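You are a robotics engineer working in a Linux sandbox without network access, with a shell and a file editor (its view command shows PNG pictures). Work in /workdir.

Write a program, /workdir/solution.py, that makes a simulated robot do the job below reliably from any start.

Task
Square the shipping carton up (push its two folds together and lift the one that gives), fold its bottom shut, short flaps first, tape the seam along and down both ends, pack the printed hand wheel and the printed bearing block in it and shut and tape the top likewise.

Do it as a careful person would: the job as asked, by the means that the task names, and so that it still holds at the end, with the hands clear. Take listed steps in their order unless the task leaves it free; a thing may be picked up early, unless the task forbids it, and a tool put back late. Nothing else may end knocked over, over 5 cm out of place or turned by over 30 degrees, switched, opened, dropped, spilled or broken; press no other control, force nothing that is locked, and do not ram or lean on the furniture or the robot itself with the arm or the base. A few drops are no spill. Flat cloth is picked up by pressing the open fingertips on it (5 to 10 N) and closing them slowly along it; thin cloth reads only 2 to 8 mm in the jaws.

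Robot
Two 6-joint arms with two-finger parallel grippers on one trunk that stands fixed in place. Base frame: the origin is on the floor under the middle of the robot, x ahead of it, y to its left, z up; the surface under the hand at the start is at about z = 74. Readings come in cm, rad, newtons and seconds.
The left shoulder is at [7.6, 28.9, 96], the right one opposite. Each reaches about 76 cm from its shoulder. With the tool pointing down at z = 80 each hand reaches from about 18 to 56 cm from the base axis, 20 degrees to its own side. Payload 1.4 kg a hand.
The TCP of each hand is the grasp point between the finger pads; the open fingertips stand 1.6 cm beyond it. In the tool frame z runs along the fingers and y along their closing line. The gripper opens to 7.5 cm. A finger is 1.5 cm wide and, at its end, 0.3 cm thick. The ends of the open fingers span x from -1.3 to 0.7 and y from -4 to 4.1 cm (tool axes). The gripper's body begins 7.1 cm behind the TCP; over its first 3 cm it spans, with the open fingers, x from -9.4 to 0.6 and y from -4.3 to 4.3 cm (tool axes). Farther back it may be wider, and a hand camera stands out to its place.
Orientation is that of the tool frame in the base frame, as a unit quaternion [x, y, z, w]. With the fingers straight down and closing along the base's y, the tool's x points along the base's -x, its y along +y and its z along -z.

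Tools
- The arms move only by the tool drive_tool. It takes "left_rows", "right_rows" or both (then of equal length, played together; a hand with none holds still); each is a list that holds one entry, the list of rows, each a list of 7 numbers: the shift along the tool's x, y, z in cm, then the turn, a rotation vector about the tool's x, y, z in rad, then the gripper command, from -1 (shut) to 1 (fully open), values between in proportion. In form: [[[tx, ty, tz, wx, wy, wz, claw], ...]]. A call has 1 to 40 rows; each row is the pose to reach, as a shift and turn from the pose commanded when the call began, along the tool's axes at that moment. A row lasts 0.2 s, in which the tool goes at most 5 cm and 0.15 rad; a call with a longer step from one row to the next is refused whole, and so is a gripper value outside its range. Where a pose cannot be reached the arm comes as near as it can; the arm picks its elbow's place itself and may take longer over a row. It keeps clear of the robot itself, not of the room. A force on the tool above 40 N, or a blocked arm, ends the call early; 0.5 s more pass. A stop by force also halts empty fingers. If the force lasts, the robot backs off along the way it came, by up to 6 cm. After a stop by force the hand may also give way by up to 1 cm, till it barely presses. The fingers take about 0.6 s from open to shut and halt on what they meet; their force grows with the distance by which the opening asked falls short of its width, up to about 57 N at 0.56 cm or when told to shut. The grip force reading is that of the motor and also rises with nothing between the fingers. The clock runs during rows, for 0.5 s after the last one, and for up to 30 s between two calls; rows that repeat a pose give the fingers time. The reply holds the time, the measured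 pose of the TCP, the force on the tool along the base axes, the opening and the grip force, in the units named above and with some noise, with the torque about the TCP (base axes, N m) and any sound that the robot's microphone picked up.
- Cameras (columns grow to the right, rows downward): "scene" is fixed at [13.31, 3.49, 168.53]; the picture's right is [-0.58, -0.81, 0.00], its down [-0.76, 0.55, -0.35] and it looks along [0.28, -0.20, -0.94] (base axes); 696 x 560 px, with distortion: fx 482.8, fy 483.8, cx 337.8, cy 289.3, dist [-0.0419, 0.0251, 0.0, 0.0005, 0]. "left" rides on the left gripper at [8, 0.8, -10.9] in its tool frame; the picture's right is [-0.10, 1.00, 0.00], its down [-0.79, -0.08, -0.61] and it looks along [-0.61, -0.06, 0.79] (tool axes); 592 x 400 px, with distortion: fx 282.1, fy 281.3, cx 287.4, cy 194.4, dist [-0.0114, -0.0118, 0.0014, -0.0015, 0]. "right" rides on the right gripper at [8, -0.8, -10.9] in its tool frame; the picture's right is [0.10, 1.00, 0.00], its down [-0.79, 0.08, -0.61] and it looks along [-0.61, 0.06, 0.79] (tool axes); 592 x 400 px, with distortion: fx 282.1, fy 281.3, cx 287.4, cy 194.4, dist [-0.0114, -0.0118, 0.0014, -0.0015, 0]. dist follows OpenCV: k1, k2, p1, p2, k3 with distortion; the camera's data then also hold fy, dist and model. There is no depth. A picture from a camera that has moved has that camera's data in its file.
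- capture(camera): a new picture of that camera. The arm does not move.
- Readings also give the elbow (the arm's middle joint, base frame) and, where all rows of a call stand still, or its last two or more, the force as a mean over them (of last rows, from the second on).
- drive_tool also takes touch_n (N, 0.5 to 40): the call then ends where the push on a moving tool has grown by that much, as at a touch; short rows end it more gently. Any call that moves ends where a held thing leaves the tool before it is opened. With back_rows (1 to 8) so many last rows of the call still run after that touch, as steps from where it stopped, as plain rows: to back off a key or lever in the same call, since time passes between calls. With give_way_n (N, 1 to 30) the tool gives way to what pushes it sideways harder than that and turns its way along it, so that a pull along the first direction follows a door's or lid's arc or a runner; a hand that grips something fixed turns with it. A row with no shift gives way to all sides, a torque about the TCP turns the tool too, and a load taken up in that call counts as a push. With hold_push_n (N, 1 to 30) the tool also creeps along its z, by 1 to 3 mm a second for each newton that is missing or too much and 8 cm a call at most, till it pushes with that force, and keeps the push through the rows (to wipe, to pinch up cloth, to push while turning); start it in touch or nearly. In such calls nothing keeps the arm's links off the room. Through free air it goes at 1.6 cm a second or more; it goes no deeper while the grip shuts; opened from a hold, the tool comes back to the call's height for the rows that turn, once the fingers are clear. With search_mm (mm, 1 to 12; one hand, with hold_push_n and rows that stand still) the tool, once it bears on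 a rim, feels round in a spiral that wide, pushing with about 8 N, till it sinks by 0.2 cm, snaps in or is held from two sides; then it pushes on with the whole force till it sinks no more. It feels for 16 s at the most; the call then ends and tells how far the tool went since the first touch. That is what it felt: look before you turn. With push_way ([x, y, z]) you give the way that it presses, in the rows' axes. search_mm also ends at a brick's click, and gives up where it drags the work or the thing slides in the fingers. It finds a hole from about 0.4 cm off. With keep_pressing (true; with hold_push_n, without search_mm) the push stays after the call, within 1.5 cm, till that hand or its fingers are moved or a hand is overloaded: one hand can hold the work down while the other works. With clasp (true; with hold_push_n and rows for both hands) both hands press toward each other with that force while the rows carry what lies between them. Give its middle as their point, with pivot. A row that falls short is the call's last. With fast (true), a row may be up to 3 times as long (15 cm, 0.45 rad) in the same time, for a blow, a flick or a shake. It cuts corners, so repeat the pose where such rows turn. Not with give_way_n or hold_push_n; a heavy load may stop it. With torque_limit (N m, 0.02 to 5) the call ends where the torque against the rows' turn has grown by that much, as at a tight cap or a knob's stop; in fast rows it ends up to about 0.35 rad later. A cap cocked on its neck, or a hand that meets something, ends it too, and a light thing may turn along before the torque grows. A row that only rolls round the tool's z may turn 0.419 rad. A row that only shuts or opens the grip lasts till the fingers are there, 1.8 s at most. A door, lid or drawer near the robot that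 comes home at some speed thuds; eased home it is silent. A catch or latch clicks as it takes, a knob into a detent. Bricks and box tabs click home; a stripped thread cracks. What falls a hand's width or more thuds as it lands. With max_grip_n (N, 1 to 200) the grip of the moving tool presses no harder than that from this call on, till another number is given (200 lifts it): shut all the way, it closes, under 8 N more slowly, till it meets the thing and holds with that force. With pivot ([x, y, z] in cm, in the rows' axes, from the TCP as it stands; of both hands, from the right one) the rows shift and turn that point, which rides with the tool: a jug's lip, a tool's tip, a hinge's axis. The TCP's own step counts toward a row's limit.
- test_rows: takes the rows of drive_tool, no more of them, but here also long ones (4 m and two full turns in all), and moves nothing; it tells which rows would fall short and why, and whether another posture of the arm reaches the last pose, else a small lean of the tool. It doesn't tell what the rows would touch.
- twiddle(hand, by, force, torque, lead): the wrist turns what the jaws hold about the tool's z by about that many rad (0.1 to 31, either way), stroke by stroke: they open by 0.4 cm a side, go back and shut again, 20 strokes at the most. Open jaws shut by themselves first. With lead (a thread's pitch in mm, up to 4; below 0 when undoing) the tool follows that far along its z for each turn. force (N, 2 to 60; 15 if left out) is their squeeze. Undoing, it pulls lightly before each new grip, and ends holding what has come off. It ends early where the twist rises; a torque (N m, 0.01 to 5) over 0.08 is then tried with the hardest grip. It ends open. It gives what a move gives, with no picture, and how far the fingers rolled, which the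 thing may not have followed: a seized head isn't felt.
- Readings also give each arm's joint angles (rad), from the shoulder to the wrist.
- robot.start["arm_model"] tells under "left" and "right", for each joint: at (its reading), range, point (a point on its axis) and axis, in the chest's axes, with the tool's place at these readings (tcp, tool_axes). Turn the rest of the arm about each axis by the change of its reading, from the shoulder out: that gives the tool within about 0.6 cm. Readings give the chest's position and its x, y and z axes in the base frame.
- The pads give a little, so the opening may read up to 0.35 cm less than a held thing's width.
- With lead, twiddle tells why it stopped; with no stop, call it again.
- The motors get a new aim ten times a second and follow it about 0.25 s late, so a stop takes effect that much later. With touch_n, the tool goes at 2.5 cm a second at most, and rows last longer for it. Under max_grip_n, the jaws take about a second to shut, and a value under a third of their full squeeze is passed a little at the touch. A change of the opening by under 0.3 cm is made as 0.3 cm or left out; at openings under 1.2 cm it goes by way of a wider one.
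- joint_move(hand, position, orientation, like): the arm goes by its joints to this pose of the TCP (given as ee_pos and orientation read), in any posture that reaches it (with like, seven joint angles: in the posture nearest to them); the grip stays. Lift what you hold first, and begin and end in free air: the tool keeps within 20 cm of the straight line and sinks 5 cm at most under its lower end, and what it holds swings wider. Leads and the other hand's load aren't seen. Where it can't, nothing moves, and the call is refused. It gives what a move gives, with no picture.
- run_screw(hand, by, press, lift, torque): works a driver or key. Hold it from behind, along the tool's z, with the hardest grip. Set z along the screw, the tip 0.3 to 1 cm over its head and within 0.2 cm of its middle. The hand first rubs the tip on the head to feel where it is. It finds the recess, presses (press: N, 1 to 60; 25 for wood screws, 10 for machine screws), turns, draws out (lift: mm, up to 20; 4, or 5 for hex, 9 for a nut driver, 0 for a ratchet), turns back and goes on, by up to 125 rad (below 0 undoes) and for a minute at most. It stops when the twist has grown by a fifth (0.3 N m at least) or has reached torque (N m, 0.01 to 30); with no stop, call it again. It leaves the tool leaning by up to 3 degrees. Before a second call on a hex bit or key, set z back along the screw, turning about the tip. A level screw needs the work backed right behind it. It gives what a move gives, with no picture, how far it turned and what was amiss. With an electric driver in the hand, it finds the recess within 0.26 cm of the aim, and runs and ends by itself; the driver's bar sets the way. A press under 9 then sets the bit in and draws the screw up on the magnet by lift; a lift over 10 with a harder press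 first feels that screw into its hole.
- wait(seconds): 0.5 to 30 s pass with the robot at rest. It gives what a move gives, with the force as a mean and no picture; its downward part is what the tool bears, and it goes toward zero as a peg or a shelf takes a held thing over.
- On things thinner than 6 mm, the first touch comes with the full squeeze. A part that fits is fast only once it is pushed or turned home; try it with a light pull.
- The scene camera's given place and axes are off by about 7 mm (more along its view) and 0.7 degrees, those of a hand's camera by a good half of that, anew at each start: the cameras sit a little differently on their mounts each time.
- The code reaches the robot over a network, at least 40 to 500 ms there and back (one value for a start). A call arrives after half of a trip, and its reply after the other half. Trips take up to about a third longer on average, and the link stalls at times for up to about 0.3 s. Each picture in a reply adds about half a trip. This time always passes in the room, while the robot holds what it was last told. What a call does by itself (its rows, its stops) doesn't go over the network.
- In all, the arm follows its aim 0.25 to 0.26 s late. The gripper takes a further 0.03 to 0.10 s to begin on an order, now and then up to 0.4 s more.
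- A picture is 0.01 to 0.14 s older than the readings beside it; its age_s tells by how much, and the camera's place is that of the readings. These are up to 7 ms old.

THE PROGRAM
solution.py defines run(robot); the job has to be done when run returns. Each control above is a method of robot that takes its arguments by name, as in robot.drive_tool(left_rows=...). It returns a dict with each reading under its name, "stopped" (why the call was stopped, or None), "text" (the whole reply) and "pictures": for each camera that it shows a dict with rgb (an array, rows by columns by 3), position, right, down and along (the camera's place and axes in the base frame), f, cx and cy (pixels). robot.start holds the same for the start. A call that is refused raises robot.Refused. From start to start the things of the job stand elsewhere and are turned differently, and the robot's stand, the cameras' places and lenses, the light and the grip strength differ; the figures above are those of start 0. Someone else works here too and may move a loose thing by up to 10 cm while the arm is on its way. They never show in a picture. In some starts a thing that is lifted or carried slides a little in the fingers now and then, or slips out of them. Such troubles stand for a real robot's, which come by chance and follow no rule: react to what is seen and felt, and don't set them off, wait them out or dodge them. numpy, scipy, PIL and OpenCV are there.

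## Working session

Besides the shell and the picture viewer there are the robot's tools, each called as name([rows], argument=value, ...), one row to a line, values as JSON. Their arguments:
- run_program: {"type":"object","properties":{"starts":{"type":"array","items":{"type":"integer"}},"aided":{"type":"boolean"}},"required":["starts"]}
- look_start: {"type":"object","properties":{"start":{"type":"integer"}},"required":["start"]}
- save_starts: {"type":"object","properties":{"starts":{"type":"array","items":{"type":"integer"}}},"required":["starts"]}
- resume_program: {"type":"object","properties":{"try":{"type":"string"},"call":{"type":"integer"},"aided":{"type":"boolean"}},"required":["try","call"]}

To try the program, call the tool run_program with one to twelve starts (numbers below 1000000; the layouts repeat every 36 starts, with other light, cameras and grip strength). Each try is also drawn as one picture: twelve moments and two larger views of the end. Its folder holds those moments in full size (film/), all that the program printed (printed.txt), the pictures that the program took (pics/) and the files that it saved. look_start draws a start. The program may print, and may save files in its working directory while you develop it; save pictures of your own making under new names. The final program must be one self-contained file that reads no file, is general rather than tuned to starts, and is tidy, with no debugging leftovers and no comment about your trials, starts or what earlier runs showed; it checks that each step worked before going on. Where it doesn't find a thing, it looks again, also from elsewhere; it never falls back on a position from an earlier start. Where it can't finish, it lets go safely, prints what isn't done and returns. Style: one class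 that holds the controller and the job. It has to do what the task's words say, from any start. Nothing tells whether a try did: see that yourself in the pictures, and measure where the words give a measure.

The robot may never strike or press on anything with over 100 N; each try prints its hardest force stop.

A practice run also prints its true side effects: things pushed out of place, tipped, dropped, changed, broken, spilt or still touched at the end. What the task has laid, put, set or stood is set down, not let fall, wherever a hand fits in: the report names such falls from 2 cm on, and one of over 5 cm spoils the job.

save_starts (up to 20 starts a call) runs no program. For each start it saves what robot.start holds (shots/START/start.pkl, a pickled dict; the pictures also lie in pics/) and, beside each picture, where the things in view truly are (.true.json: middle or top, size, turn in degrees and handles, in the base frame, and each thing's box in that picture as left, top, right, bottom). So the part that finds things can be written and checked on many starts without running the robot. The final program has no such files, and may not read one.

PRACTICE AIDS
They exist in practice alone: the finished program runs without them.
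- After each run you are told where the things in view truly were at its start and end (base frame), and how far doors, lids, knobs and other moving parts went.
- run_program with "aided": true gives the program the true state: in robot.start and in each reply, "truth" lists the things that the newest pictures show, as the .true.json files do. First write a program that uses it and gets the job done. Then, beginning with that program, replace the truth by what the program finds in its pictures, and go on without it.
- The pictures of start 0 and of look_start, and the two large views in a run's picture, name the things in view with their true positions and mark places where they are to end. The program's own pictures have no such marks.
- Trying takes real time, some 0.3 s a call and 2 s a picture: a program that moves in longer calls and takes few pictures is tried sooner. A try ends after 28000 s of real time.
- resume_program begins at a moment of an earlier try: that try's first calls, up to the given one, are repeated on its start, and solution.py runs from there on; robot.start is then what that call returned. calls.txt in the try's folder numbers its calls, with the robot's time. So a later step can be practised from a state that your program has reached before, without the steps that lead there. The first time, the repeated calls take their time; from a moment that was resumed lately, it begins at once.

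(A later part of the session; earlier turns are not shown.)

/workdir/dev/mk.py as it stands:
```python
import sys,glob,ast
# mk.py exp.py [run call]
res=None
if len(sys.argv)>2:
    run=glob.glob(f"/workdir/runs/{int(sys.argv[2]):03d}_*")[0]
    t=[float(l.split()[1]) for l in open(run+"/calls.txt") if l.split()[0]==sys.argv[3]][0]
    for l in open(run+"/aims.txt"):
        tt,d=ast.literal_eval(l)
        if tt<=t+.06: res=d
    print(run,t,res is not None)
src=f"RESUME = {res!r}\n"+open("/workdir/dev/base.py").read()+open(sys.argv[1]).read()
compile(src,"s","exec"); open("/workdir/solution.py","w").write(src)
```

View /tmp/a.png

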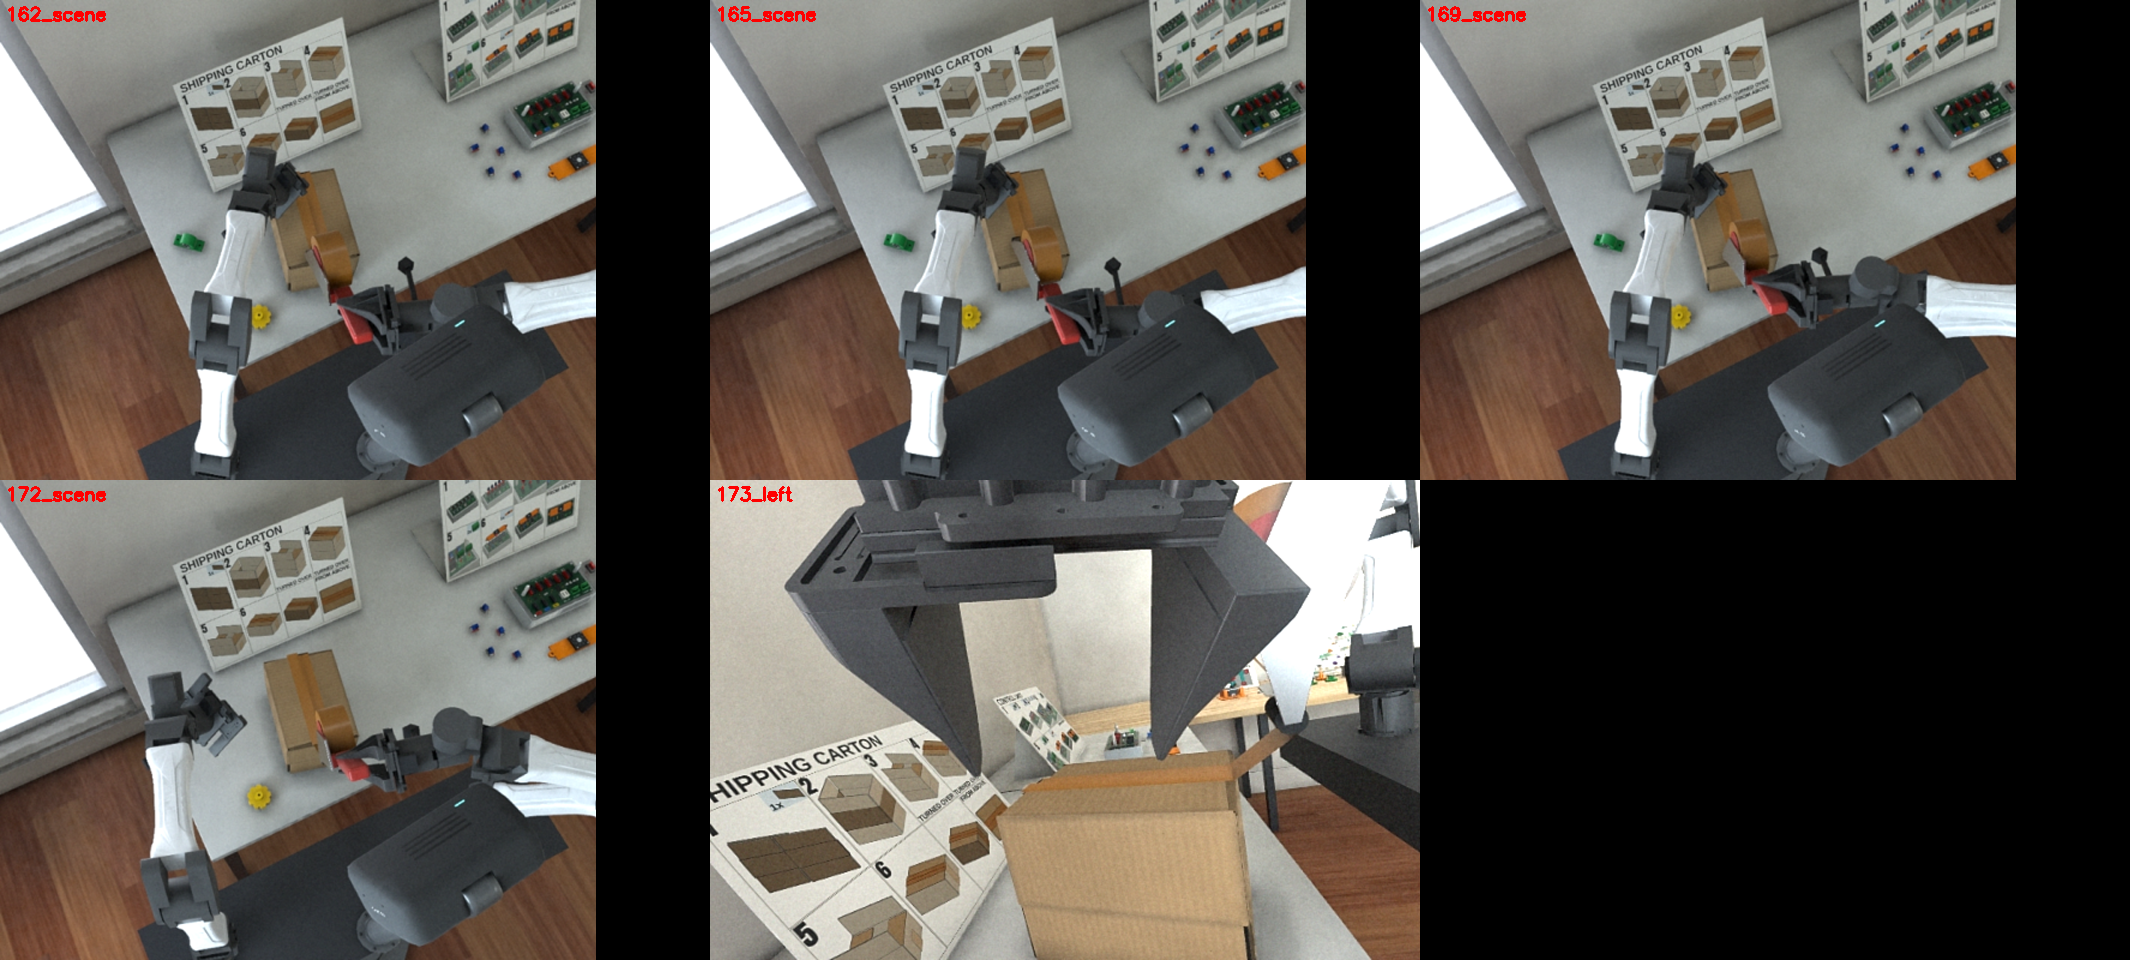

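```bash
cd /workdir; ls; ls dev; cat dev/base.py; cat dev/mk.sh; cat dev/show.sh
```

```text
__pycache__
dev
pics
runs
shots
solution.py
start0
base.py
e1.py
e10.py
e11.py
e12.py
e13.py
e14.py
e15.py
e16.py
e2.py
e2b.py
e2c.py
e2d.py
e3.py
e3b.py
e3c.py
e4.py
e5.py
e6.py
e7.py
e8.py
e9.py
last.py
mk.py
mk.sh
mont.py
s1.py
s2.py
s3.py
s4.py
show.sh
top.py
import numpy as np, cv2, pickle
from scipy.spatial.transform import Rotation as Rot
np.set_printoptions(precision=2, suppress=True, linewidth=160)
HANDS = ("left", "right")
SIDE = {"left": 1.0, "right": -1.0}
LO = np.array([-2.583, -1.536, 0.035, -1.536, 0.035, -2.059])
HI = np.array([3.019, 2.059, 3.054, 1.536, 3.107, 2.059])
def V(*a): return np.array(a, float)
def unit(v):
    v = np.asarray(v, float); return v / np.linalg.norm(v)
def rot(axis, deg): return Rot.from_rotvec(unit(axis) * np.radians(deg)).as_matrix()
def Rz(d): return rot((0, 0, 1), d)
def Ry(d): return rot((0, 1, 0), d)
def Rx(d): return rot((1, 0, 0), d)
def frame(z, x=None, y=None):
    z = unit(z)
    if x is not None:
        x = np.asarray(x, float); x = unit(x - z * (x @ z)); y = np.cross(z, x)
    else:
        y = np.asarray(y, float); y = unit(y - z * (y @ z)); x = np.cross(y, z)
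    return np.column_stack([x, y, z])
DOWN = frame((0, 0, -1), x=(-1, 0, 0))
def ik(hand, p, R):
    """joint angles and margin (rad) to the limits; negative when out of reach"""
    M = np.diag([1, -SIDE[hand], 1.0])
    p = M @ p; R = M @ R @ np.diag([1, -SIDE[hand], 1.0])
    w = p - 4.4 * R[:, 0] - 16.63 * R[:, 2] - V(6, -30, 96)
    q1 = np.arctan2(w[1], w[0])
    A = Rz(-np.degrees(q1)) @ R
    z = A[:, 2]
    q5 = np.pi / 2 - np.arcsin(np.clip(z[1], -1, 1))
    best = None
    th0 = np.arctan2(-z[2], z[0])
    th = th0 if th0 > -np.pi / 2 else th0 + 2 * np.pi
    B = (Ry(np.degrees(th)) @ Rz(90 - np.degrees(q5))).T @ A
    q6 = np.arctan2(B[2, 1], B[1, 1])
    r = np.hypot(w[0], w[1]) - 2.0 - 7.4 * np.cos(th); h = w[2] + 7.4 * np.sin(th)
    a, b = 26.4, np.hypot(24.5, 6.0); d = np.hypot(r, h)
    c = (d * d - a * a - b * b) / (2 * a * b)
    bend = np.arccos(np.clip(c, -1, 1))
    q2 = np.arctan2(r, h) - np.arctan2(b * np.sin(bend), a + b * np.cos(bend))
    q3 = bend + np.arctan2(6.0, 24.5)
    q4 = th - q2 - (q3 - np.pi / 2)
    q = V(q1, q2, q3, q4, q5, q6)
    m = min((q - LO).min(), (HI - q).min(), (a + b - d) / 10)
    return q, m
def fk(hand, q):
    s = -SIDE[hand]; M = np.diag([1, s, 1.0]); D = np.degrees(q)
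    R = Rz(D[0]); pts = [V(6, -30, 96)]; p = pts[0] + R @ V(2, 0, 0); pts.append(p)
    R = R @ Ry(D[1]); p = p + R @ V(0, 0, 26.4); pts.append(p)
    R = R @ Ry(D[2] - 90); p = p + R @ V(24.5, 0, 6); pts.append(p)
    R = R @ Ry(D[3]); p = p + R @ V(7.4, 0, 0); pts.append(p)
    R = R @ Rz(90 - D[4]) @ Rx(D[5]) @ np.array([[0, 0, 1], [0, 1, 0], [-1, 0, 0.]])
    p = p + R @ V(4.4, 0, 16.63)
    return M @ p, M @ R @ M, np.array(pts) @ M
def camR(hand):
    s = SIDE[hand]
    return frame((-0.61, -0.06 * s, 0.79), x=(-0.10 * s, 1, 0)), V(8, 0.8 * s, -10.9)
def look_pose(hand, eye, target, right):
    Rc, pc = camR(hand)
    R = frame(np.asarray(target, float) - eye, x=right) @ Rc.T
    return np.asarray(eye, float) - R @ pc, R

class Base:
    def __init__(self, robot):
        self.robot = robot
        self.now = robot.start
        self.aim = {h: self.pose(h) for h in HANDS}
        self.claw = {h: self.now[h + "_width"] / 3.75 - 1 for h in HANDS}
        self.claw = {h: -1.0 if self.now[h + "_grasp_force"] > 5 else float(np.clip(c, -1, 1)) for h, c in self.claw.items()}
        self.n = 0; self.parts = False
        if RESUME:
            self.aim = {h: (np.array(RESUME[h][0]), np.array(RESUME[h][1])) for h in HANDS}; self.claw = {h: RESUME[h][2] for h in HANDS}
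        self.keep()
    def keep(self):
        open("aims.txt", "a").write(repr((self.now["time_s"], {h: (self.aim[h][0].tolist(), self.aim[h][1].tolist(), float(self.claw[h])) for h in HANDS})) + "\n")
    def pose(self, h):
        return np.array(self.now[h + "_ee_pos"], float), Rot.from_quat(self.now[h + "_orientation"]).as_matrix()
    def sync(self, *hands):
        for h in hands or HANDS: self.aim[h] = self.pose(h)
    def force(self, h): return np.array(self.now[h + "_wrist_force"], float)
    def joints(self, h): return np.delete(np.array(self.now[h + "_joint angles"], float), 2)
    def log(self, tag="", hands=HANDS):
        s = f"[{self.n}] {tag} t={self.now['time_s']} {'STOP '+self.now['stopped'][:110] if self.now['stopped'] else ''}"
        for h in hands:
            p, R = self.pose(h); pa, Ra = self.aim[h]
            s += f"\n    {h[0]} p={p} e={p-pa} er={np.degrees(Rot.from_matrix(R@Ra.T).as_rotvec()).round(1)} F={self.force(h)} w={self.now[h+'_width']} g={self.now[h+'_grasp_force']}"
            open("stiff.txt","a").write(" ".join(map(str,[h,int(bool(self.now["stopped"])),*ik(h,pa,Ra)[0],*self.joints(h),*self.force(h),*self.now[h+"_ft_torque"]]))+"\n")
        extra = [l for l in self.now["text"].split("\n") if l and l != self.now["stopped"] and not l.startswith(("left_", "right_", "time_s", "chest", "pictures")) and "joints allow" not in l]
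        print(s, *extra)
        if "truth" in self.now: self.tell(self.now["truth"])
    def path(self, ways, speed=3.0, turn=0.12, hold=0, tag="", **opt):
        """ways: {hand: [(p,R,claw)...]} equal length; straight lines between the poses"""
        cur = {h: (*self.aim[h], self.claw[h]) for h in ways}
        rows = {h: [] for h in ways}
        for k in range(len(next(iter(ways.values())))):
            nxt = {h: tuple(c if w is None else w for w, c in zip((list(ways[h][k]) + [None] * 3)[:3], cur[h])) for h in ways}
            dr = {h: Rot.from_matrix(cur[h][1].T @ nxt[h][1]).as_rotvec() for h in ways}
            n = int(max(1, *[np.ceil(max(np.linalg.norm(nxt[h][0] - cur[h][0]) / speed, np.linalg.norm(dr[h]) / turn)) for h in ways]))
            for h in ways:
                for i in range(1, n + 1):
                    f = i / n
                    rows[h].append((cur[h][0] + f * (nxt[h][0] - cur[h][0]), cur[h][1] @ Rot.from_rotvec(f * dr[h]).as_matrix(), cur[h][2] + f * (nxt[h][2] - cur[h][2])))
            cur = nxt
        for h in ways: rows[h] += [rows[h][-1]] * hold
        return self.play(rows, tag, **opt)
    def play(self, rows, tag="", **opt):
        for h in rows:
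            m = min(ik(h, p, R)[1] for p, R, c in rows[h])
            if m < -0.01: raise SystemError(f"!! out of reach {h} {tag} {m:.3f} "+str([(r[0],ik(h,r[0],r[1])[0]) for r in rows[h] if ik(h,r[0],r[1])[1]==m][0]))
        total = len(next(iter(rows.values())))
        for a in range(0, total, 40):
            arg = {}
            for h in rows:
                p0, R0 = self.aim[h]
                arg[h + "_rows"] = [[[*map(float, R0.T @ (p - p0)), *map(float, Rot.from_matrix(R0.T @ R).as_rotvec()), float(c)] for p, R, c in rows[h][a:a + 40]]]
            self.now = self.robot.drive_tool(**arg, **opt); self.n += 1
            for h in rows:
                p, R, c = rows[h][a:a + 40][-1]
                self.aim[h] = (p, R); self.claw[h] = c
            self.log(tag, rows); self.keep()
            if self.now["stopped"] or "out of reach" in self.now["text"]:
                for h in rows: self.aim[h] = self.pose(h)
                self.keep()
                return False
        return True
    def swing(self, goals, hold=1, tag="", speed=4.0, **opt):
        """goals: {hand: (p,R,claw)}; by the joints"""
        qs = {h: (np.clip(ik(h, *self.aim[h])[0], LO + .02, HI - .02), ik(h, g[0], g[1])[0]) for h, g in goals.items()}
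        for h, g in goals.items():
            if ik(h, g[0], g[1])[1] < 0: raise SystemError(f"!! swing goal out of reach {h} {g[0]} {ik(h, g[0], g[1])}")
        for n in range(1, 200):
            rows = {}; ok = True
            for h, (a, b) in qs.items():
                b = np.clip(b, LO + .02, HI - .02)
                c = self.claw[h] if len(goals[h]) < 3 or goals[h][2] is None else goals[h][2]
                rows[h] = [(*fk(h, a + (b - a) * i / n)[:2], c) for i in range(1, n + 1)]
                prev = self.aim[h]
                for r in rows[h]:
                    if np.linalg.norm(r[0] - prev[0]) > speed or Rot.from_matrix(prev[1].T @ r[1]).magnitude() > 0.14: ok = False; break
                    prev = r
            if ok: break
        for h in rows: rows[h] += [rows[h][-1]] * hold
        return self.play(rows, tag, **opt)
    def go(self, h, p=None, R=None, claw=None, **kw):
        return self.path({h: [(None if p is None else np.asarray(p, float), R, claw)]}, **kw)
    def jm(self, h, p, R):
        q, m = ik(h, p, R)
        print("jm", h, p, q, round(m, 2))
        self.now = self.robot.joint_move(hand=h, position=list(map(float, p)), orientation=list(map(float, Rot.from_matrix(R).as_quat()))); self.n += 1
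        self.aim[h] = (np.asarray(p, float), R); self.log("jm")
    def shot(self, cam):
        r = self.robot.capture(camera=cam); self.n += 1
        self.now = {**self.now, **r}
        print(f"[{self.n}] shot {cam}")
        return r["pictures"][cam]
    def tell(self, truth):
        things = truth["things"] if isinstance(truth, dict) else truth
        self.truth = {t["name"]: t for t in things}
        s = []
        for t in things:
            n = t["name"].replace("shipping carton", "C")
            if "now" in t: s.append("".join(w[0] for w in n[2:].split()) .replace("w","W").replace("bf","_b").replace("tf","_t")+f"={t['now']:.0f}")
            elif "centre" in t and (n == "C" or "gun" in n or "printed" in n and self.parts): s.append(f"{n}@{t['centre']} y{t.get('yaw')} t{t.get('tilt')}")
        print("      truth:", " ".join(sorted(s,key=lambda x:(x[0]!="C","@" in x, x[1:3]))))
TIP = V(-0.3, 0, 1.6)
def at(tip, R, claw=None, off=TIP): return (np.asarray(tip, float) - R @ off, R, claw)
def jac(h, q):
    p0, R0, _ = fk(h, q); J = np.zeros((6, 6))
    for i in range(6):
        d = q.copy(); d[i] += 1e-5; p, R, _ = fk(h, d)
        J[:3, i] = (p - p0) / 1e-3; J[3:, i] = Rot.from_matrix(R @ R0.T).as_rotvec() / 1e-5
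    return J
STIFF = V(370, 400, 400, 11, 11, 11)
def lean(h, pose, F, T=(0, 0, 0)):
    """the command that makes the tool push with F at this pose"""
    q = ik(h, pose[0], pose[1])[0]
    dq = jac(h, q).T @ np.r_[F, T] / STIFF
    return (*fk(h, q + dq)[:2], *pose[2:])
def project(pic, P):
    d = np.asarray(P, float) - pic["position"]
    z = d @ pic["along"]; x = d @ pic["right"] / z; y = d @ pic["down"] / z
    k1, k2, p1, p2, k3 = pic["dist"]; r = x * x + y * y; g = 1 + r * (k1 + r * (k2 + r * k3))
    return np.stack([pic["cx"] + pic["f"] * (x * g + 2 * p1 * x * y + p2 * (r + 2 * x * x)), pic["cy"] + pic["fy"] * (y * g + p1 * (r + 2 * y * y) + 2 * p2 * x * y)], -1)
def rectify(pic, o, ex, ey, nx, ny, res=0.1):
    i, j = np.meshgrid(np.arange(nx), np.arange(ny))
    uv = project(pic, o + i[..., None] * res * ex + j[..., None] * res * ey).astype(np.float32)
    return cv2.remap(pic["rgb"], uv[..., 0], uv[..., 1], cv2.INTER_CUBIC)
def loadpic(f):
    import json
    p = {k: (np.array(v) if isinstance(v, list) else v) for k, v in json.load(open(f[:-4] + ".json")).items()}
    p["rgb"] = cv2.imread(f)[:, :, ::-1].copy(); return p
ROLLER = V(14.15, -5.05, 0)
TURN = [180]
def grip_frame(phi): return Ry(-phi) @ DOWN @ Rz(TURN[0])
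def gun_R(az, delta): return Rz(az) @ Ry(delta) @ Rx(90)
def gun_tool(roller, G, grip, phi): return (np.asarray(roller, float) + G @ (grip - ROLLER), G @ grip_frame(phi))
def gun_cmd(roller, G, grip, phi, F=(0, 0, 0)):
    p, R = gun_tool(roller, G, grip, phi); W = V(0, 0, 4.3); F = np.asarray(F, float)
    T = np.cross(G @ (V(1.5, 0, 0) - grip) / 100, W) + np.cross(G @ (ROLLER - grip) / 100, F)
    return lean("right", (p, R), W + F, T)
def roller_of(pose, grip, phi):
    G = pose[1] @ grip_frame(phi).T
    return pose[0] + G @ (ROLLER - grip)
def clasp_R(h, th, al=50, sgn=-1):
    s = SIDE[h]
    return Ry(th) @ frame(V(np.cos(np.radians(al)), -s * np.sin(np.radians(al)), 0), y=V(0, 0, sgn * s))
def clasp(c, yaw, th, gap, F=0, claw=0.4, al=50):
    out = {}
    for h in HANDS:
        n = Rz(yaw) @ V(0, SIDE[h], 0)
        pose = at(c + n * (10.85 + gap), Rz(yaw) @ clasp_R(h, th, al), claw, off=V(0.3, 0, 1.6))
        out[h] = lean(h, pose, -n * F + V(0, 0, 0.5 * (F > 0)), np.cross(pose[1] @ TIP / 100, -n * F))
    return out
def seq(l): return {h: [d[h] for d in l] for h in l[0]}
def box_centre(b):
    return np.mean([b.truth["shipping carton " + n]["centre"] for n in ("left wall", "right wall")], 0)
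def pinch(c, yaw, th, claw, al=0, half=10.7):
    return {h: (c + Rz(yaw) @ V(0, SIDE[h] * half, 0), Rz(yaw) @ Ry(th) @ Rz(-SIDE[h] * al) @ Ry(-90) @ DOWN, claw) for h in HANDS}
def flap_R(yaw, th, sgn): return Rz(yaw) @ Ry(th) @ frame((1, 0, 0), x=(0, sgn, 0))
def C(b, n): return np.array(b.truth["shipping carton " + n]["centre"])
Z = V(0, 0, 1)
def push_R(n_in, tilt):
    """fingers lean toward n_in, camera on the outer side"""
    t = np.radians(tilt); z = n_in * np.sin(t) - Z * np.cos(t)
    return frame(z, x=-n_in)
def fold_pose(h, hinge, n_in, a, r, tilt, M=0.25, claw=1.0, off=V(0, 0, 1.6), gap=0.5):
    t = np.radians(a); along = n_in * np.sin(t) + Z * np.cos(t); n = n_in * np.cos(t) - Z * np.sin(t)
    pose = at(hinge + r * along - n * gap, push_R(n_in, tilt), claw, off)
    F = n * M / r * 100
    return lean(h, pose, F, np.cross(pose[1] @ off / 100, F))
def walls(b):
    w = {n: C(b, n + " wall") for n in ("left", "right", "back") if "shipping carton " + n + " wall" in b.truth}
    w["front"] = np.array(b.truth["shipping carton"]["centre"]); return w
def seam(b):
    w = walls(b); e = Rz(b.truth["shipping carton"]["yaw"]) @ V(1, 0, 0)
    if "back" in w: c = (w["front"] + w["back"]) / 2
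    elif "left" in w and "right" in w: c = (w["left"] + w["right"]) / 2
    if "left" in w and "right" in w: e = unit((w["left"] - w["right"]) * V(1, 1, 0))
    if e[0] < 0: e = -e
    return c + 5.15 * Z, e, np.degrees(np.arctan2(e[1], e[0]))
def press_pose(h, tip, az, pitch, F=0, claw=-.3):
    off = V(0.6, 0, 1.6); pose = at(tip, push_R(Rz(az) @ V(1, 0, 0), 90 - pitch), claw, off)
    return lean(h, pose, -F * Z, np.cross(pose[1] @ off / 100, -F * Z))
#!/bin/bash
cd /workdir; python3 dev/mk.py "$@"
#!/bin/bash
# show.sh n cols scale [gain]
cd /workdir; python3 dev/last.py $1 $2 $3 ${4:-1.3} >/dev/null
```

```bash
cd /workdir; for f in e2d e8 e9 e10 e11 e12 e15 e16; do echo "=== $f"; cat dev/$f.py; done
```

```text
=== e2d
def run(robot):
    b = Base(robot)
    RL = Rx(-35) @ Ry(-15) @ DOWN; RR = Rx(35) @ Ry(-15) @ DOWN
    pl = V(42.7,5.7,76.2); 
    b.aim["left"] = lean("left",(pl,RL),V(0,-1.3,0))[:2]
    def pr(a, r=15.3): return V(42.3,-16.5-r*np.cos(np.radians(a)),75.9+r*np.sin(np.radians(a)))
    b.aim["right"] = (b.pose("right")[0]-V(0.27,-0.56,-0.2), RR)
    tl = pl+RL@TIP
    RL2 = Rx(-55) @ Ry(-15) @ DOWN
    b.path({"left":[at(tl+V(0,0,.1),RL2)]})
    def step(a, F, r=15.3):
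        f = unit(V(0,5.7,76.2)-pr(a)*V(0,1,1))*F
        b.path({"right":[lean("right",(pr(a,r),RR,-1),f)]}, speed=1, hold=2, tag=f"a={a}")
    for a,F,r in [(80,2,15),(90,2,14.5),(100,2,14),(110,2,14),(120,2,14),(130,2,14)]: step(a,F,r)
    b.shot("scene")
    b.path({"right":[(pr(a,14),RR) for a in (120,110,100,90)]+[(pr(80,16),RR),(pr(70,19),RR),(pr(60,23),RR)]}, speed=1, hold=3)
    b.go("left", b.aim["left"][0]+V(0,5,5))
    b.shot("scene")
=== e8
def run(robot):
    b = Base(robot); b.shot("scene"); b.tell(b.now["truth"])
    yaw=b.truth["shipping carton"]["yaw"]+90; ex=Rz(yaw)@V(1,0,0); ey=Rz(yaw)@V(0,1,0)
    H=C(b,"back wall")-4.8*ex-4*ey
    def hold(H,a,claw=-1,yaw=yaw,r=5.1):
        R=flap_R(yaw,a,-1); return (H-r*R[:,2],R,claw)
    b.go("left", b.aim["left"][0]+V(0,8,12))
    b.go("right", b.aim["right"][0]+V(0,-2,4))
    b.swing({"right":(V(32,-22,101),flap_R(yaw,30,-1),0.5)})
    b.swing({"right":(V(26,H[1],99),flap_R(yaw,18,-1),0.5)})
    p=hold(H,12,.5)
    b.path({"right":[(p[0]-6*ex,flap_R(yaw,14,-1),.5),p]},speed=2,hold=1)
    b.go("right", claw=-1, hold=5, max_grip_n=30)
    H1=V(51,-13,91.2)
    b.path({"right":[hold(H+V(1,0,4),22),hold(V(46,-13,95),50,yaw=0),hold(H1+V(-3,0,4),74,yaw=0)]},speed=1.5,turn=.08,hold=1)
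    b.path({"right":[hold(H1+V(-1.5,0,2),76,yaw=0),hold(H1,78,yaw=0),hold(H1,80,yaw=0)]},speed=1,hold=1); b.shot("scene")
=== e9
def run(robot):
    b = Base(robot); b.claw["right"]=-1; b.claw["left"]=-1; b.shot("scene"); b.tell(b.now["truth"])
    b.go("right", claw=0.2, hold=3)
    p,R=b.aim["right"]
    b.path({"right":[(p+V(-0.8,0,3),flap_R(0,76,-1),None),(p+V(-2,0,5.5),flap_R(0,68,-1),None),(p+V(-4,-14,7),flap_R(0,55,-1),None)]},speed=1.5)
    b.shot("scene"); b.tell(b.now["truth"])
    w=walls(b); print(w)
    ey=unit((w["left"]-w["right"])*V(1,1,0)); c=(w["left"]+w["right"])/2; c[2]=91.0
    H={h:c+SIDE[h]*ey*10.68 for h in HANDS}; N={h:-SIDE[h]*ey for h in HANDS}
    def P(a,r,t,M,gap=.6): return {h:fold_pose(h,H[h],N[h],a,r,t,M,gap=gap) for h in HANDS}
    b.swing(P(0,5.8,50,0,gap=5))
    b.path(seq([P(0,5.8,50,0,gap=1),P(10,5.8,50,.08),P(25,5.8,50,.15),P(45,5.6,45,.22)]),speed=1,hold=1); b.shot("scene")
    b.path(seq([P(60,5.3,40,.24),P(75,5,35,.25),P(90,4.5,32,.26)]),speed=1,hold=1); b.shot("scene")
    b.path(seq([P(105,4.2,30,.27),P(120,4,27,.28),P(135,4,25,.3)]),speed=1,hold=1); b.shot("scene")
    b.path(seq([P(150,4,22,.3)]),speed=1,hold=1); b.shot("scene");b.shot("left")
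=== e10
def run(robot):
    b = Base(robot); b.shot("scene"); b.tell(b.now["truth"])
    w=walls(b); print(w)
    ey=unit((w["left"]-w["right"])*V(1,1,0)); c=(w["left"]+w["right"])/2; c[2]=90.8
    H={h:c+SIDE[h]*ey*10.68 for h in HANDS}; N={h:-SIDE[h]*ey for h in HANDS}
    def P(a,r,t,M,gap=.6): return {h:fold_pose(h,H[h],N[h],a,r,t,M,gap=gap) for h in HANDS}
    b.path(seq([P(135,4,25,.1),P(110,4.3,28,.05),P(90,4.5,32,0),P(60,5,40,0),P(40,5.5,45,0)]),speed=1,hold=1); b.shot("scene")
    b.now=robot.wait(seconds=10); b.log("w")
    b.path(seq([P(60,5.3,40,.1),P(90,4.5,32,.15),P(120,4,27,.25),P(150,4,22,.25)]),speed=1,hold=1)
    b.now=robot.wait(seconds=15); b.log("w")
    b.path(seq([P(135,4,25,.1),P(110,4.3,28,.05),P(90,4.5,32,0),P(60,5,40,0),P(40,5.5,45,0)]),speed=1,hold=1); b.shot("scene")
    b.now=robot.wait(seconds=10); b.log("w")
    b.now=robot.wait(seconds=30); b.log("w")
=== e11
def run(robot):
    b = Base(robot); b.shot("scene"); b.tell(b.now["truth"])
    w=walls(b); print(w)
    ey=unit((w["left"]-w["right"])*V(1,1,0)); c=(w["left"]+w["right"])/2; c[2]=91.2; ex=np.cross(ey,Z)
    def P(a,r,t,M,gap=.6,claw=.5): return {h:fold_pose(h,H[h],N[h],a,r,t,M,gap=gap,claw=claw) for h in HANDS}
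    b.path({h:[(b.aim[h][0]+V(0,SIDE[h]*3,6),None,None),(b.aim[h][0]+V(-2,SIDE[h]*(16 if h=="left" else 3),7),None,None)] for h in HANDS})
    R=push_R(ey,25); g=c-7.7*ex+6.2*Z-2*ey
    b.swing({"right":(g+V(0,-2,4.5),R,.3)})
    b.go("right",g,speed=1.5,hold=1)
    b.go("right",claw=-1,hold=4,max_grip_n=30)
    c1=V(43,-8,91.2); yaw0=np.degrees(np.arctan2(ey[1],ey[0])); tw=-10-yaw0
    b.path({"right":[(c+(c1-c)*f+Rz(tw*f)@(g-c)+Z*min(1.0,8*f,8*(1-f)),Rz(tw*f)@R,-1) for f in np.linspace(0.1,1,10)]},speed=1.5,turn=.1,hold=2)
    b.go("right",claw=.3,hold=3)
    p,R=b.aim["right"]; b.path({"right":[(p+V(-3,0,4.5),None,None),(p+V(-6,-20,5),None,None)]},speed=1.5)
    b.shot("scene"); b.tell(b.now["truth"]); w=walls(b); print(w)
    c=(w["front"]+w["back"])/2; c[2]=91.2; e=unit((w["front"]-w["back"])*V(1,1,0))
    H={h:c+SIDE[h]*e*7.68 for h in HANDS}; N={h:-SIDE[h]*e for h in HANDS}
    b.swing(P(0,5.8,50,0,gap=4))
    b.path(seq([P(0,5.8,52,0,gap=1),P(10,5.8,52,.1),P(25,5.6,52,.2),P(45,5.2,52,.3)]),speed=1,hold=1); b.shot("scene")
    b.path(seq([P(60,5,52,.32),P(75,4.8,52,.34),P(90,4.6,52,.36)]),speed=1,hold=1); b.shot("scene")
    b.now=robot.wait(seconds=30); b.log("w")
    b.path(seq([P(75,4.8,52,.2),P(60,5,52,.1),P(40,5.3,52,0),P(20,5.5,52,0,gap=2)]),speed=1,hold=1); b.shot("scene")
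=== e12
def run(robot):
    b = Base(robot); b.shot("scene"); b.tell(b.now["truth"])
    c,e,az=seam(b); n=np.cross(e,Z); print(c,az)
    b.path({h:[(b.aim[h][0]+V(0,SIDE[h]*3,3),None,None),(b.aim[h][0]+V(-3,SIDE[h]*(3 if h=="left" else 12),4),None,None)] for h in HANDS})
    # gun
    cg, G0 = V(46.6,-44.1,76.9), Rz(10); phi=10; grip=V(-6.5,-1.85,-0.5)
    R = G0 @ DOWN; p = cg + G0 @ grip
    b.swing({"right": (p + Z*9, R, 0.4)})
    b.go("right", p, speed=1.5, hold=1); b.go("right", claw=-1, hold=4, max_grip_n=200)
    b.path({"right":[(p+3*Z,R,-1),(p+3*Z,Rz(50)@R,-1),(p+.2*Z,Rz(50)@R,-1)]},speed=1.5,hold=1)
    b.go("right", claw=.4, hold=3)
    b.go("right", p+9*Z)
    G1=Rz(60); R1=G1@grip_frame(phi)
    b.swing({"right":(p-9*R1[:,2],R1)}); b.shot("scene"); b.tell(b.now["truth"])
    t=b.truth["red tape gun"]; G1=Rz(t["yaw"]); R1=G1@grip_frame(phi); p=t["centre"]+G1@grip
    b.go("right",p,R1,speed=1.5,hold=2); b.go("right", claw=-1, hold=4)
    b.go("right",p+V(0,0,12),speed=1.5,hold=2)
    # left holds
    s=c-3*e; a=az-80
    b.swing({"left":press_pose("left",s+3.2*n+7*Z,a,20)})
    b.path({"left":[press_pose("left",s+3.2*n+3*Z,a,20,4),press_pose("left",s+3.0*n+.2*Z,a,20,8),press_pose("left",s+1.2*n,a,20,12)]},speed=1,hold=2)
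    b.shot("scene")
    b.swing({"right":gun_cmd(c+16*e+5*Z-12*(-n),gun_R(az,60),grip,phi)},speed=2.5)
    b.path({"right":[gun_cmd(c+15*e+4*Z,gun_R(az,85),grip,phi),gun_cmd(c+15*e-5.5*Z,gun_R(az,90),grip,phi)]},speed=2,hold=2)
    b.shot("scene"); b.shot("left"); print(roller_of(b.pose("right"),grip,phi), c+15*e-5.5*Z)
=== e15
def run(robot):
    b = Base(robot); b.shot("scene"); b.tell(b.now["truth"])
    c,e,az=seam(b); n=np.cross(e,Z); print(c,az); c=c-.15*Z
    phi=10; grip=V(-6.5,-1.85,-0.5)
    s=c-3*e-.8*n; a=az-30
    def pp(z,F):
        off=V(0.6,0,1.6); R=push_R(Rz(a)@V(1,0,0),42); R=rot(Rz(a)@V(1,0,0),-4)@R; pose=at(s+z*Z,R,1,off)
        return lean("left",pose,-F*Z,np.cross(R@off/100,-F*Z))
    b.swing({"left":pp(7,0)})
    b.path({"left":[pp(4,0),pp(2,8),pp(0,15)]},speed=1,hold=2)
    for k in range(3):
        b.shot("scene"); b.tell(b.now["truth"])
        t=b.truth["red tape gun"]; G1=Rz(t["yaw"]); R1=G1@grip_frame(phi); p=t["centre"]+G1@grip
        b.swing({"right":(p-9*R1[:,2],R1,.4)})
        b.go("right",p,R1,speed=1.5,hold=2); b.go("right", claw=-1, hold=4)
        if b.go("right",p+V(0,0,12),speed=1.5,hold=2) and b.swing({"right":gun_cmd(c+16*e+5*Z+12*n,gun_R(az,60),grip,phi)},speed=2.5): break
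    b.path({"right":[gun_cmd(c+15*e+4*Z,gun_R(az,85),grip,phi),gun_cmd(c+15*e-5*Z,gun_R(az,90),grip,phi)]},speed=2,hold=2)
    def g(u,z,d,F=(0,0),**kw):
        if not b.path({"right":[gun_cmd(c+u*e+z*Z,gun_R(az,d),grip,phi,F[0]*e+F[1]*Z)]},**{"hold":1,"speed":.7,**kw}): raise SystemError
        r=roller_of(b.pose("right"),grip,phi)-c; print("   roller",V(r@e,r@n,r[2]))
    g(12.1,-5,90,(-4,0))
    g(12.1,0.5,90,(-4,2))
    g(11.8,3.0,88,(-2,2))
    g(10.3,3.0,86,(-2,0))
    g(9,1.8,82,(-2,-8)); b.shot("left")
    g(3,1.8,78,(-2,-10)); b.shot("scene"); b.shot("left")
    b.path({"left":[pp(3,0),(pp(3,0)[0]+V(-6,14,5),None,None)]},speed=1.5)
    b.shot("left")
    g(-2,1.8,65,(-2,-10)); b.shot("scene")
    g(-7,1.8,50,(-2,-10)); b.shot("scene"); b.shot("left")
=== e16
def run(robot):
    b = Base(robot); b.log("start")
    if b.now["right_width"]<1: return
    c=V(44.05,-9.15,91.4); az=-12; e=Rz(az)@V(1,0,0); n=np.cross(e,Z)
    phi=10; grip=V(-6.5,-1.85,-0.5)
    def g(u,z,d,F=(0,0),**kw):
        if not b.path({"right":[gun_cmd(c+u*e+z*Z,gun_R(az,d),grip,phi,F[0]*e+F[1]*Z)]},**{"hold":1,"speed":.7,**kw}): raise SystemError
        r=roller_of(b.pose("right"),grip,phi)-c; G=b.pose("right")[1]@grip_frame(phi).T; print("   roller",V(r@e,r@n,r[2]),"delta",np.degrees(np.arctan2(-G[2,0],G[:,0]@e)).round())
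    s=c+5*e-5*n; a=az-60
    b.swing({"left":press_pose("left",s+5*Z,a,45,0,-.6)})
    b.path({"left":[press_pose("left",s+.3*Z,a,45,0,-.6),press_pose("left",s,a,45,12,-.6)]},speed=1,hold=1)
    g(-9.5,1.4,45,(-1,-7))
    g(-10.9,1.4,42,(-1,-5))
    g(-11.7,0.9,40,(2,-4))
    g(-12.0,-.5,38,(3,-2)); b.shot("scene")
    g(-12.0,-3,38,(4,-2))
    g(-12.0,-6,38,(4,-2)); b.shot("scene")
    g(-12.0,-6,48,(4,-2))
    g(-12.0,-6,58,(3,-2))
    g(-16.0,-5,58,(0,0)); b.shot("scene")
    g(-16.0,6,60,(0,0),speed=2)
    b.path({"left":[press_pose("left",s+3*Z,a,45,0,-.6),press_pose("left",s+8*Z-16*n-10*e,a,45,0,1)]},speed=1.5); b.shot("scene"); b.shot("left")
```

```bash
cd /workdir; ls runs | tail -8; ls runs/034* ; cat dev/mk.py; cat dev/last.py; cat shots/27/pics/000_scene.true.json | head -c 5000
```

```text
027_start27
028_start27
029_start27
030_start27
031_start27
032_start27
033_start27
034_start27
aims.txt
calls.txt
film
film.png
pics
printed.txt
solution.py
stiff.txt
import sys,glob,ast
# mk.py exp.py [run call]
res=None
if len(sys.argv)>2:
    run=glob.glob(f"/workdir/runs/{int(sys.argv[2]):03d}_*")[0]
    t=[float(l.split()[1]) for l in open(run+"/calls.txt") if l.split()[0]==sys.argv[3]][0]
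    for l in open(run+"/aims.txt"):
        tt,d=ast.literal_eval(l)
        if tt<=t+.06: res=d
    print(run,t,res is not None)
src=f"RESUME = {res!r}\n"+open("/workdir/dev/base.py").read()+open(sys.argv[1]).read()
compile(src,"s","exec"); open("/workdir/solution.py","w").write(src)
import sys, cv2, numpy as np, os, glob
# usage: last.py n cols scale [gain] [run] : montage of the last n pictures of the newest run
n, cols, sc = int(sys.argv[1]), int(sys.argv[2]), float(sys.argv[3])
g = float(sys.argv[4]) if len(sys.argv) > 4 else 1
run = sys.argv[5] if len(sys.argv) > 5 else sorted(glob.glob('/workdir/runs/*_start*'), key=lambda f: int(os.path.basename(f).split('_')[0]))[-1]
fs = [f for f in sorted(glob.glob(run + '/pics/*.png')) if '/000_' not in f][-n:]
ims = []
for f in fs:
    im = np.clip(cv2.imread(f) * g, 0, 255).astype(np.uint8)
    if 'scene' in f: im = cv2.resize(im, (497, 400), interpolation=cv2.INTER_AREA) if len({('scene' in x) for x in fs}) > 1 else im
    else: im = im[::-1, ::-1]
    im = cv2.resize(im, None, fx=sc, fy=sc, interpolation=cv2.INTER_CUBIC if sc > 1 else cv2.INTER_AREA)
    cv2.putText(im, os.path.basename(f)[:-4], (5, 20), 0, 0.6, (0, 0, 255), 2); ims.append(im)
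H = max(i.shape[0] for i in ims); W = max(i.shape[1] for i in ims)
ims = [cv2.copyMakeBorder(i, 0, H - i.shape[0], 0, W - i.shape[1], 0) for i in ims]
while len(ims) % cols: ims.append(np.zeros_like(ims[0]))
cv2.imwrite('/tmp/a.png', np.vstack([np.hstack(ims[i:i + cols]) for i in range(0, len(ims), cols)]))
print(run, [os.path.basename(f) for f in fs])
{"time_s": 0.0, "things": [{"name": "shipping carton", "centre": [43.2, -5.5, 74.2], "size": [21.0, 9.6, 0.4], "yaw": -90.0, "tilt": 0, "foot_top_z": [74.0, 74.3]}, {"name": "printed hand wheel", "centre": [33.0, 9.2, 75.5], "size": [5.1, 5.1, 3.0], "yaw": 38.0, "tilt": 0, "foot_top_z": [74.0, 77.0], "box": [289, 356, 317, 384]}, {"name": "shipping carton inside", "top": [39.0, -5.5, 81.8], "size": [19.8, 13.8], "yaw": -90.0}, {"name": "printed bearing block", "centre": [57.3, 16.7, 75.7], "size": [7.2, 2.8, 3.4], "yaw": 49.0, "tilt": 0, "foot_top_z": [74.0, 77.4], "box": [202, 272, 239, 294]}, {"name": "shipping carton back bottom flap", "centre": [34.6, -20.5, 75.1], "handles": [[31.6, -23.9, 75.1]], "moves": "turns", "axis": [0.0, -1.0, 0.0], "pivot": [38.4, -20.5, 75.1], "now": 0.0, "shut_open": [90.0, 0.0], "box": [378, 265, 484, 338]}, {"name": "shipping carton front bottom flap", "centre": [34.6, -5.5, 74.2], "handles": [[31.6, -2.1, 74.2]], "moves": "turns", "axis": [0.0, 1.0, 0.0], "pivot": [38.4, -5.5, 74.2], "now": 0.0, "shut_open": [90.0, 0.0], "box": [328, 307, 418, 371]}, {"name": "shipping carton left bottom flap", "centre": [35.0, -2.5, 74.8], "handles": [[32.0, -4.9, 74.9]], "moves": "turns", "axis": [0.0, -1.0, 0.03], "pivot": [38.8, -2.5, 74.8], "now": 0.0, "shut_open": [90.0, 0.0], "box": [311, 305, 392, 369]}, {"name": "shipping carton back wall", "centre": [43.2, -20.5, 75.1], "moves": "turns", "axis":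 [-1.0, 0.0, 0.0], "pivot": [43.2, -31.0, 74.9], "now": 178.0, "shut_open": [90.0, 0.0], "box": [355, 256, 467, 307]}, {"name": "shipping carton left wall", "centre": [43.2, -2.5, 74.8], "moves": "turns", "axis": [-1.0, 0.0, 0.0], "pivot": [43.2, -10.0, 74.9], "now": 2.0, "shut_open": [90.0, 0.0], "box": [291, 268, 376, 337]}, {"name": "shipping carton back top flap", "centre": [51.8, -20.5, 75.1], "handles": [[54.8, -20.5, 75.1]], "moves": "turns", "axis": [0.0, 1.0, 0.0], "pivot": [48.0, -20.5, 75.1], "now": 0.0, "shut_open": [90.0, 0.0], "box": [341, 217, 399, 266]}, {"name": "shipping carton front top flap", "centre": [51.8, -5.5, 74.2], "handles": [[54.8, -5.5, 74.2]], "moves": "turns", "axis": [0.0, -1.0, 0.0], "pivot": [48.0, -5.5, 74.2], "now": 0.0, "shut_open": [90.0, 0.0], "box": [276, 238, 356, 297]}, {"name": "shipping carton left top flap", "centre": [51.4, -2.5, 74.8], "handles": [[54.4, -2.5, 74.8]], "moves": "turns", "axis": [0.0, 1.0, -0.03], "pivot": [47.6, -2.5, 74.8], "now": 0.0, "shut_open": [90.0, 0.0], "box": [277, 239, 355, 299]}, {"name": "red tape gun", "centre": [46.6, -44.1, 76.9], "size": [30.7, 12.5, 5.8], "yaw": 10.0, "tilt": 0, "foot_top_z": [74.0, 79.8], "handles": [[37.7, -47.4, 76.9]], "box": [465, 134, 546, 231]}]}
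```

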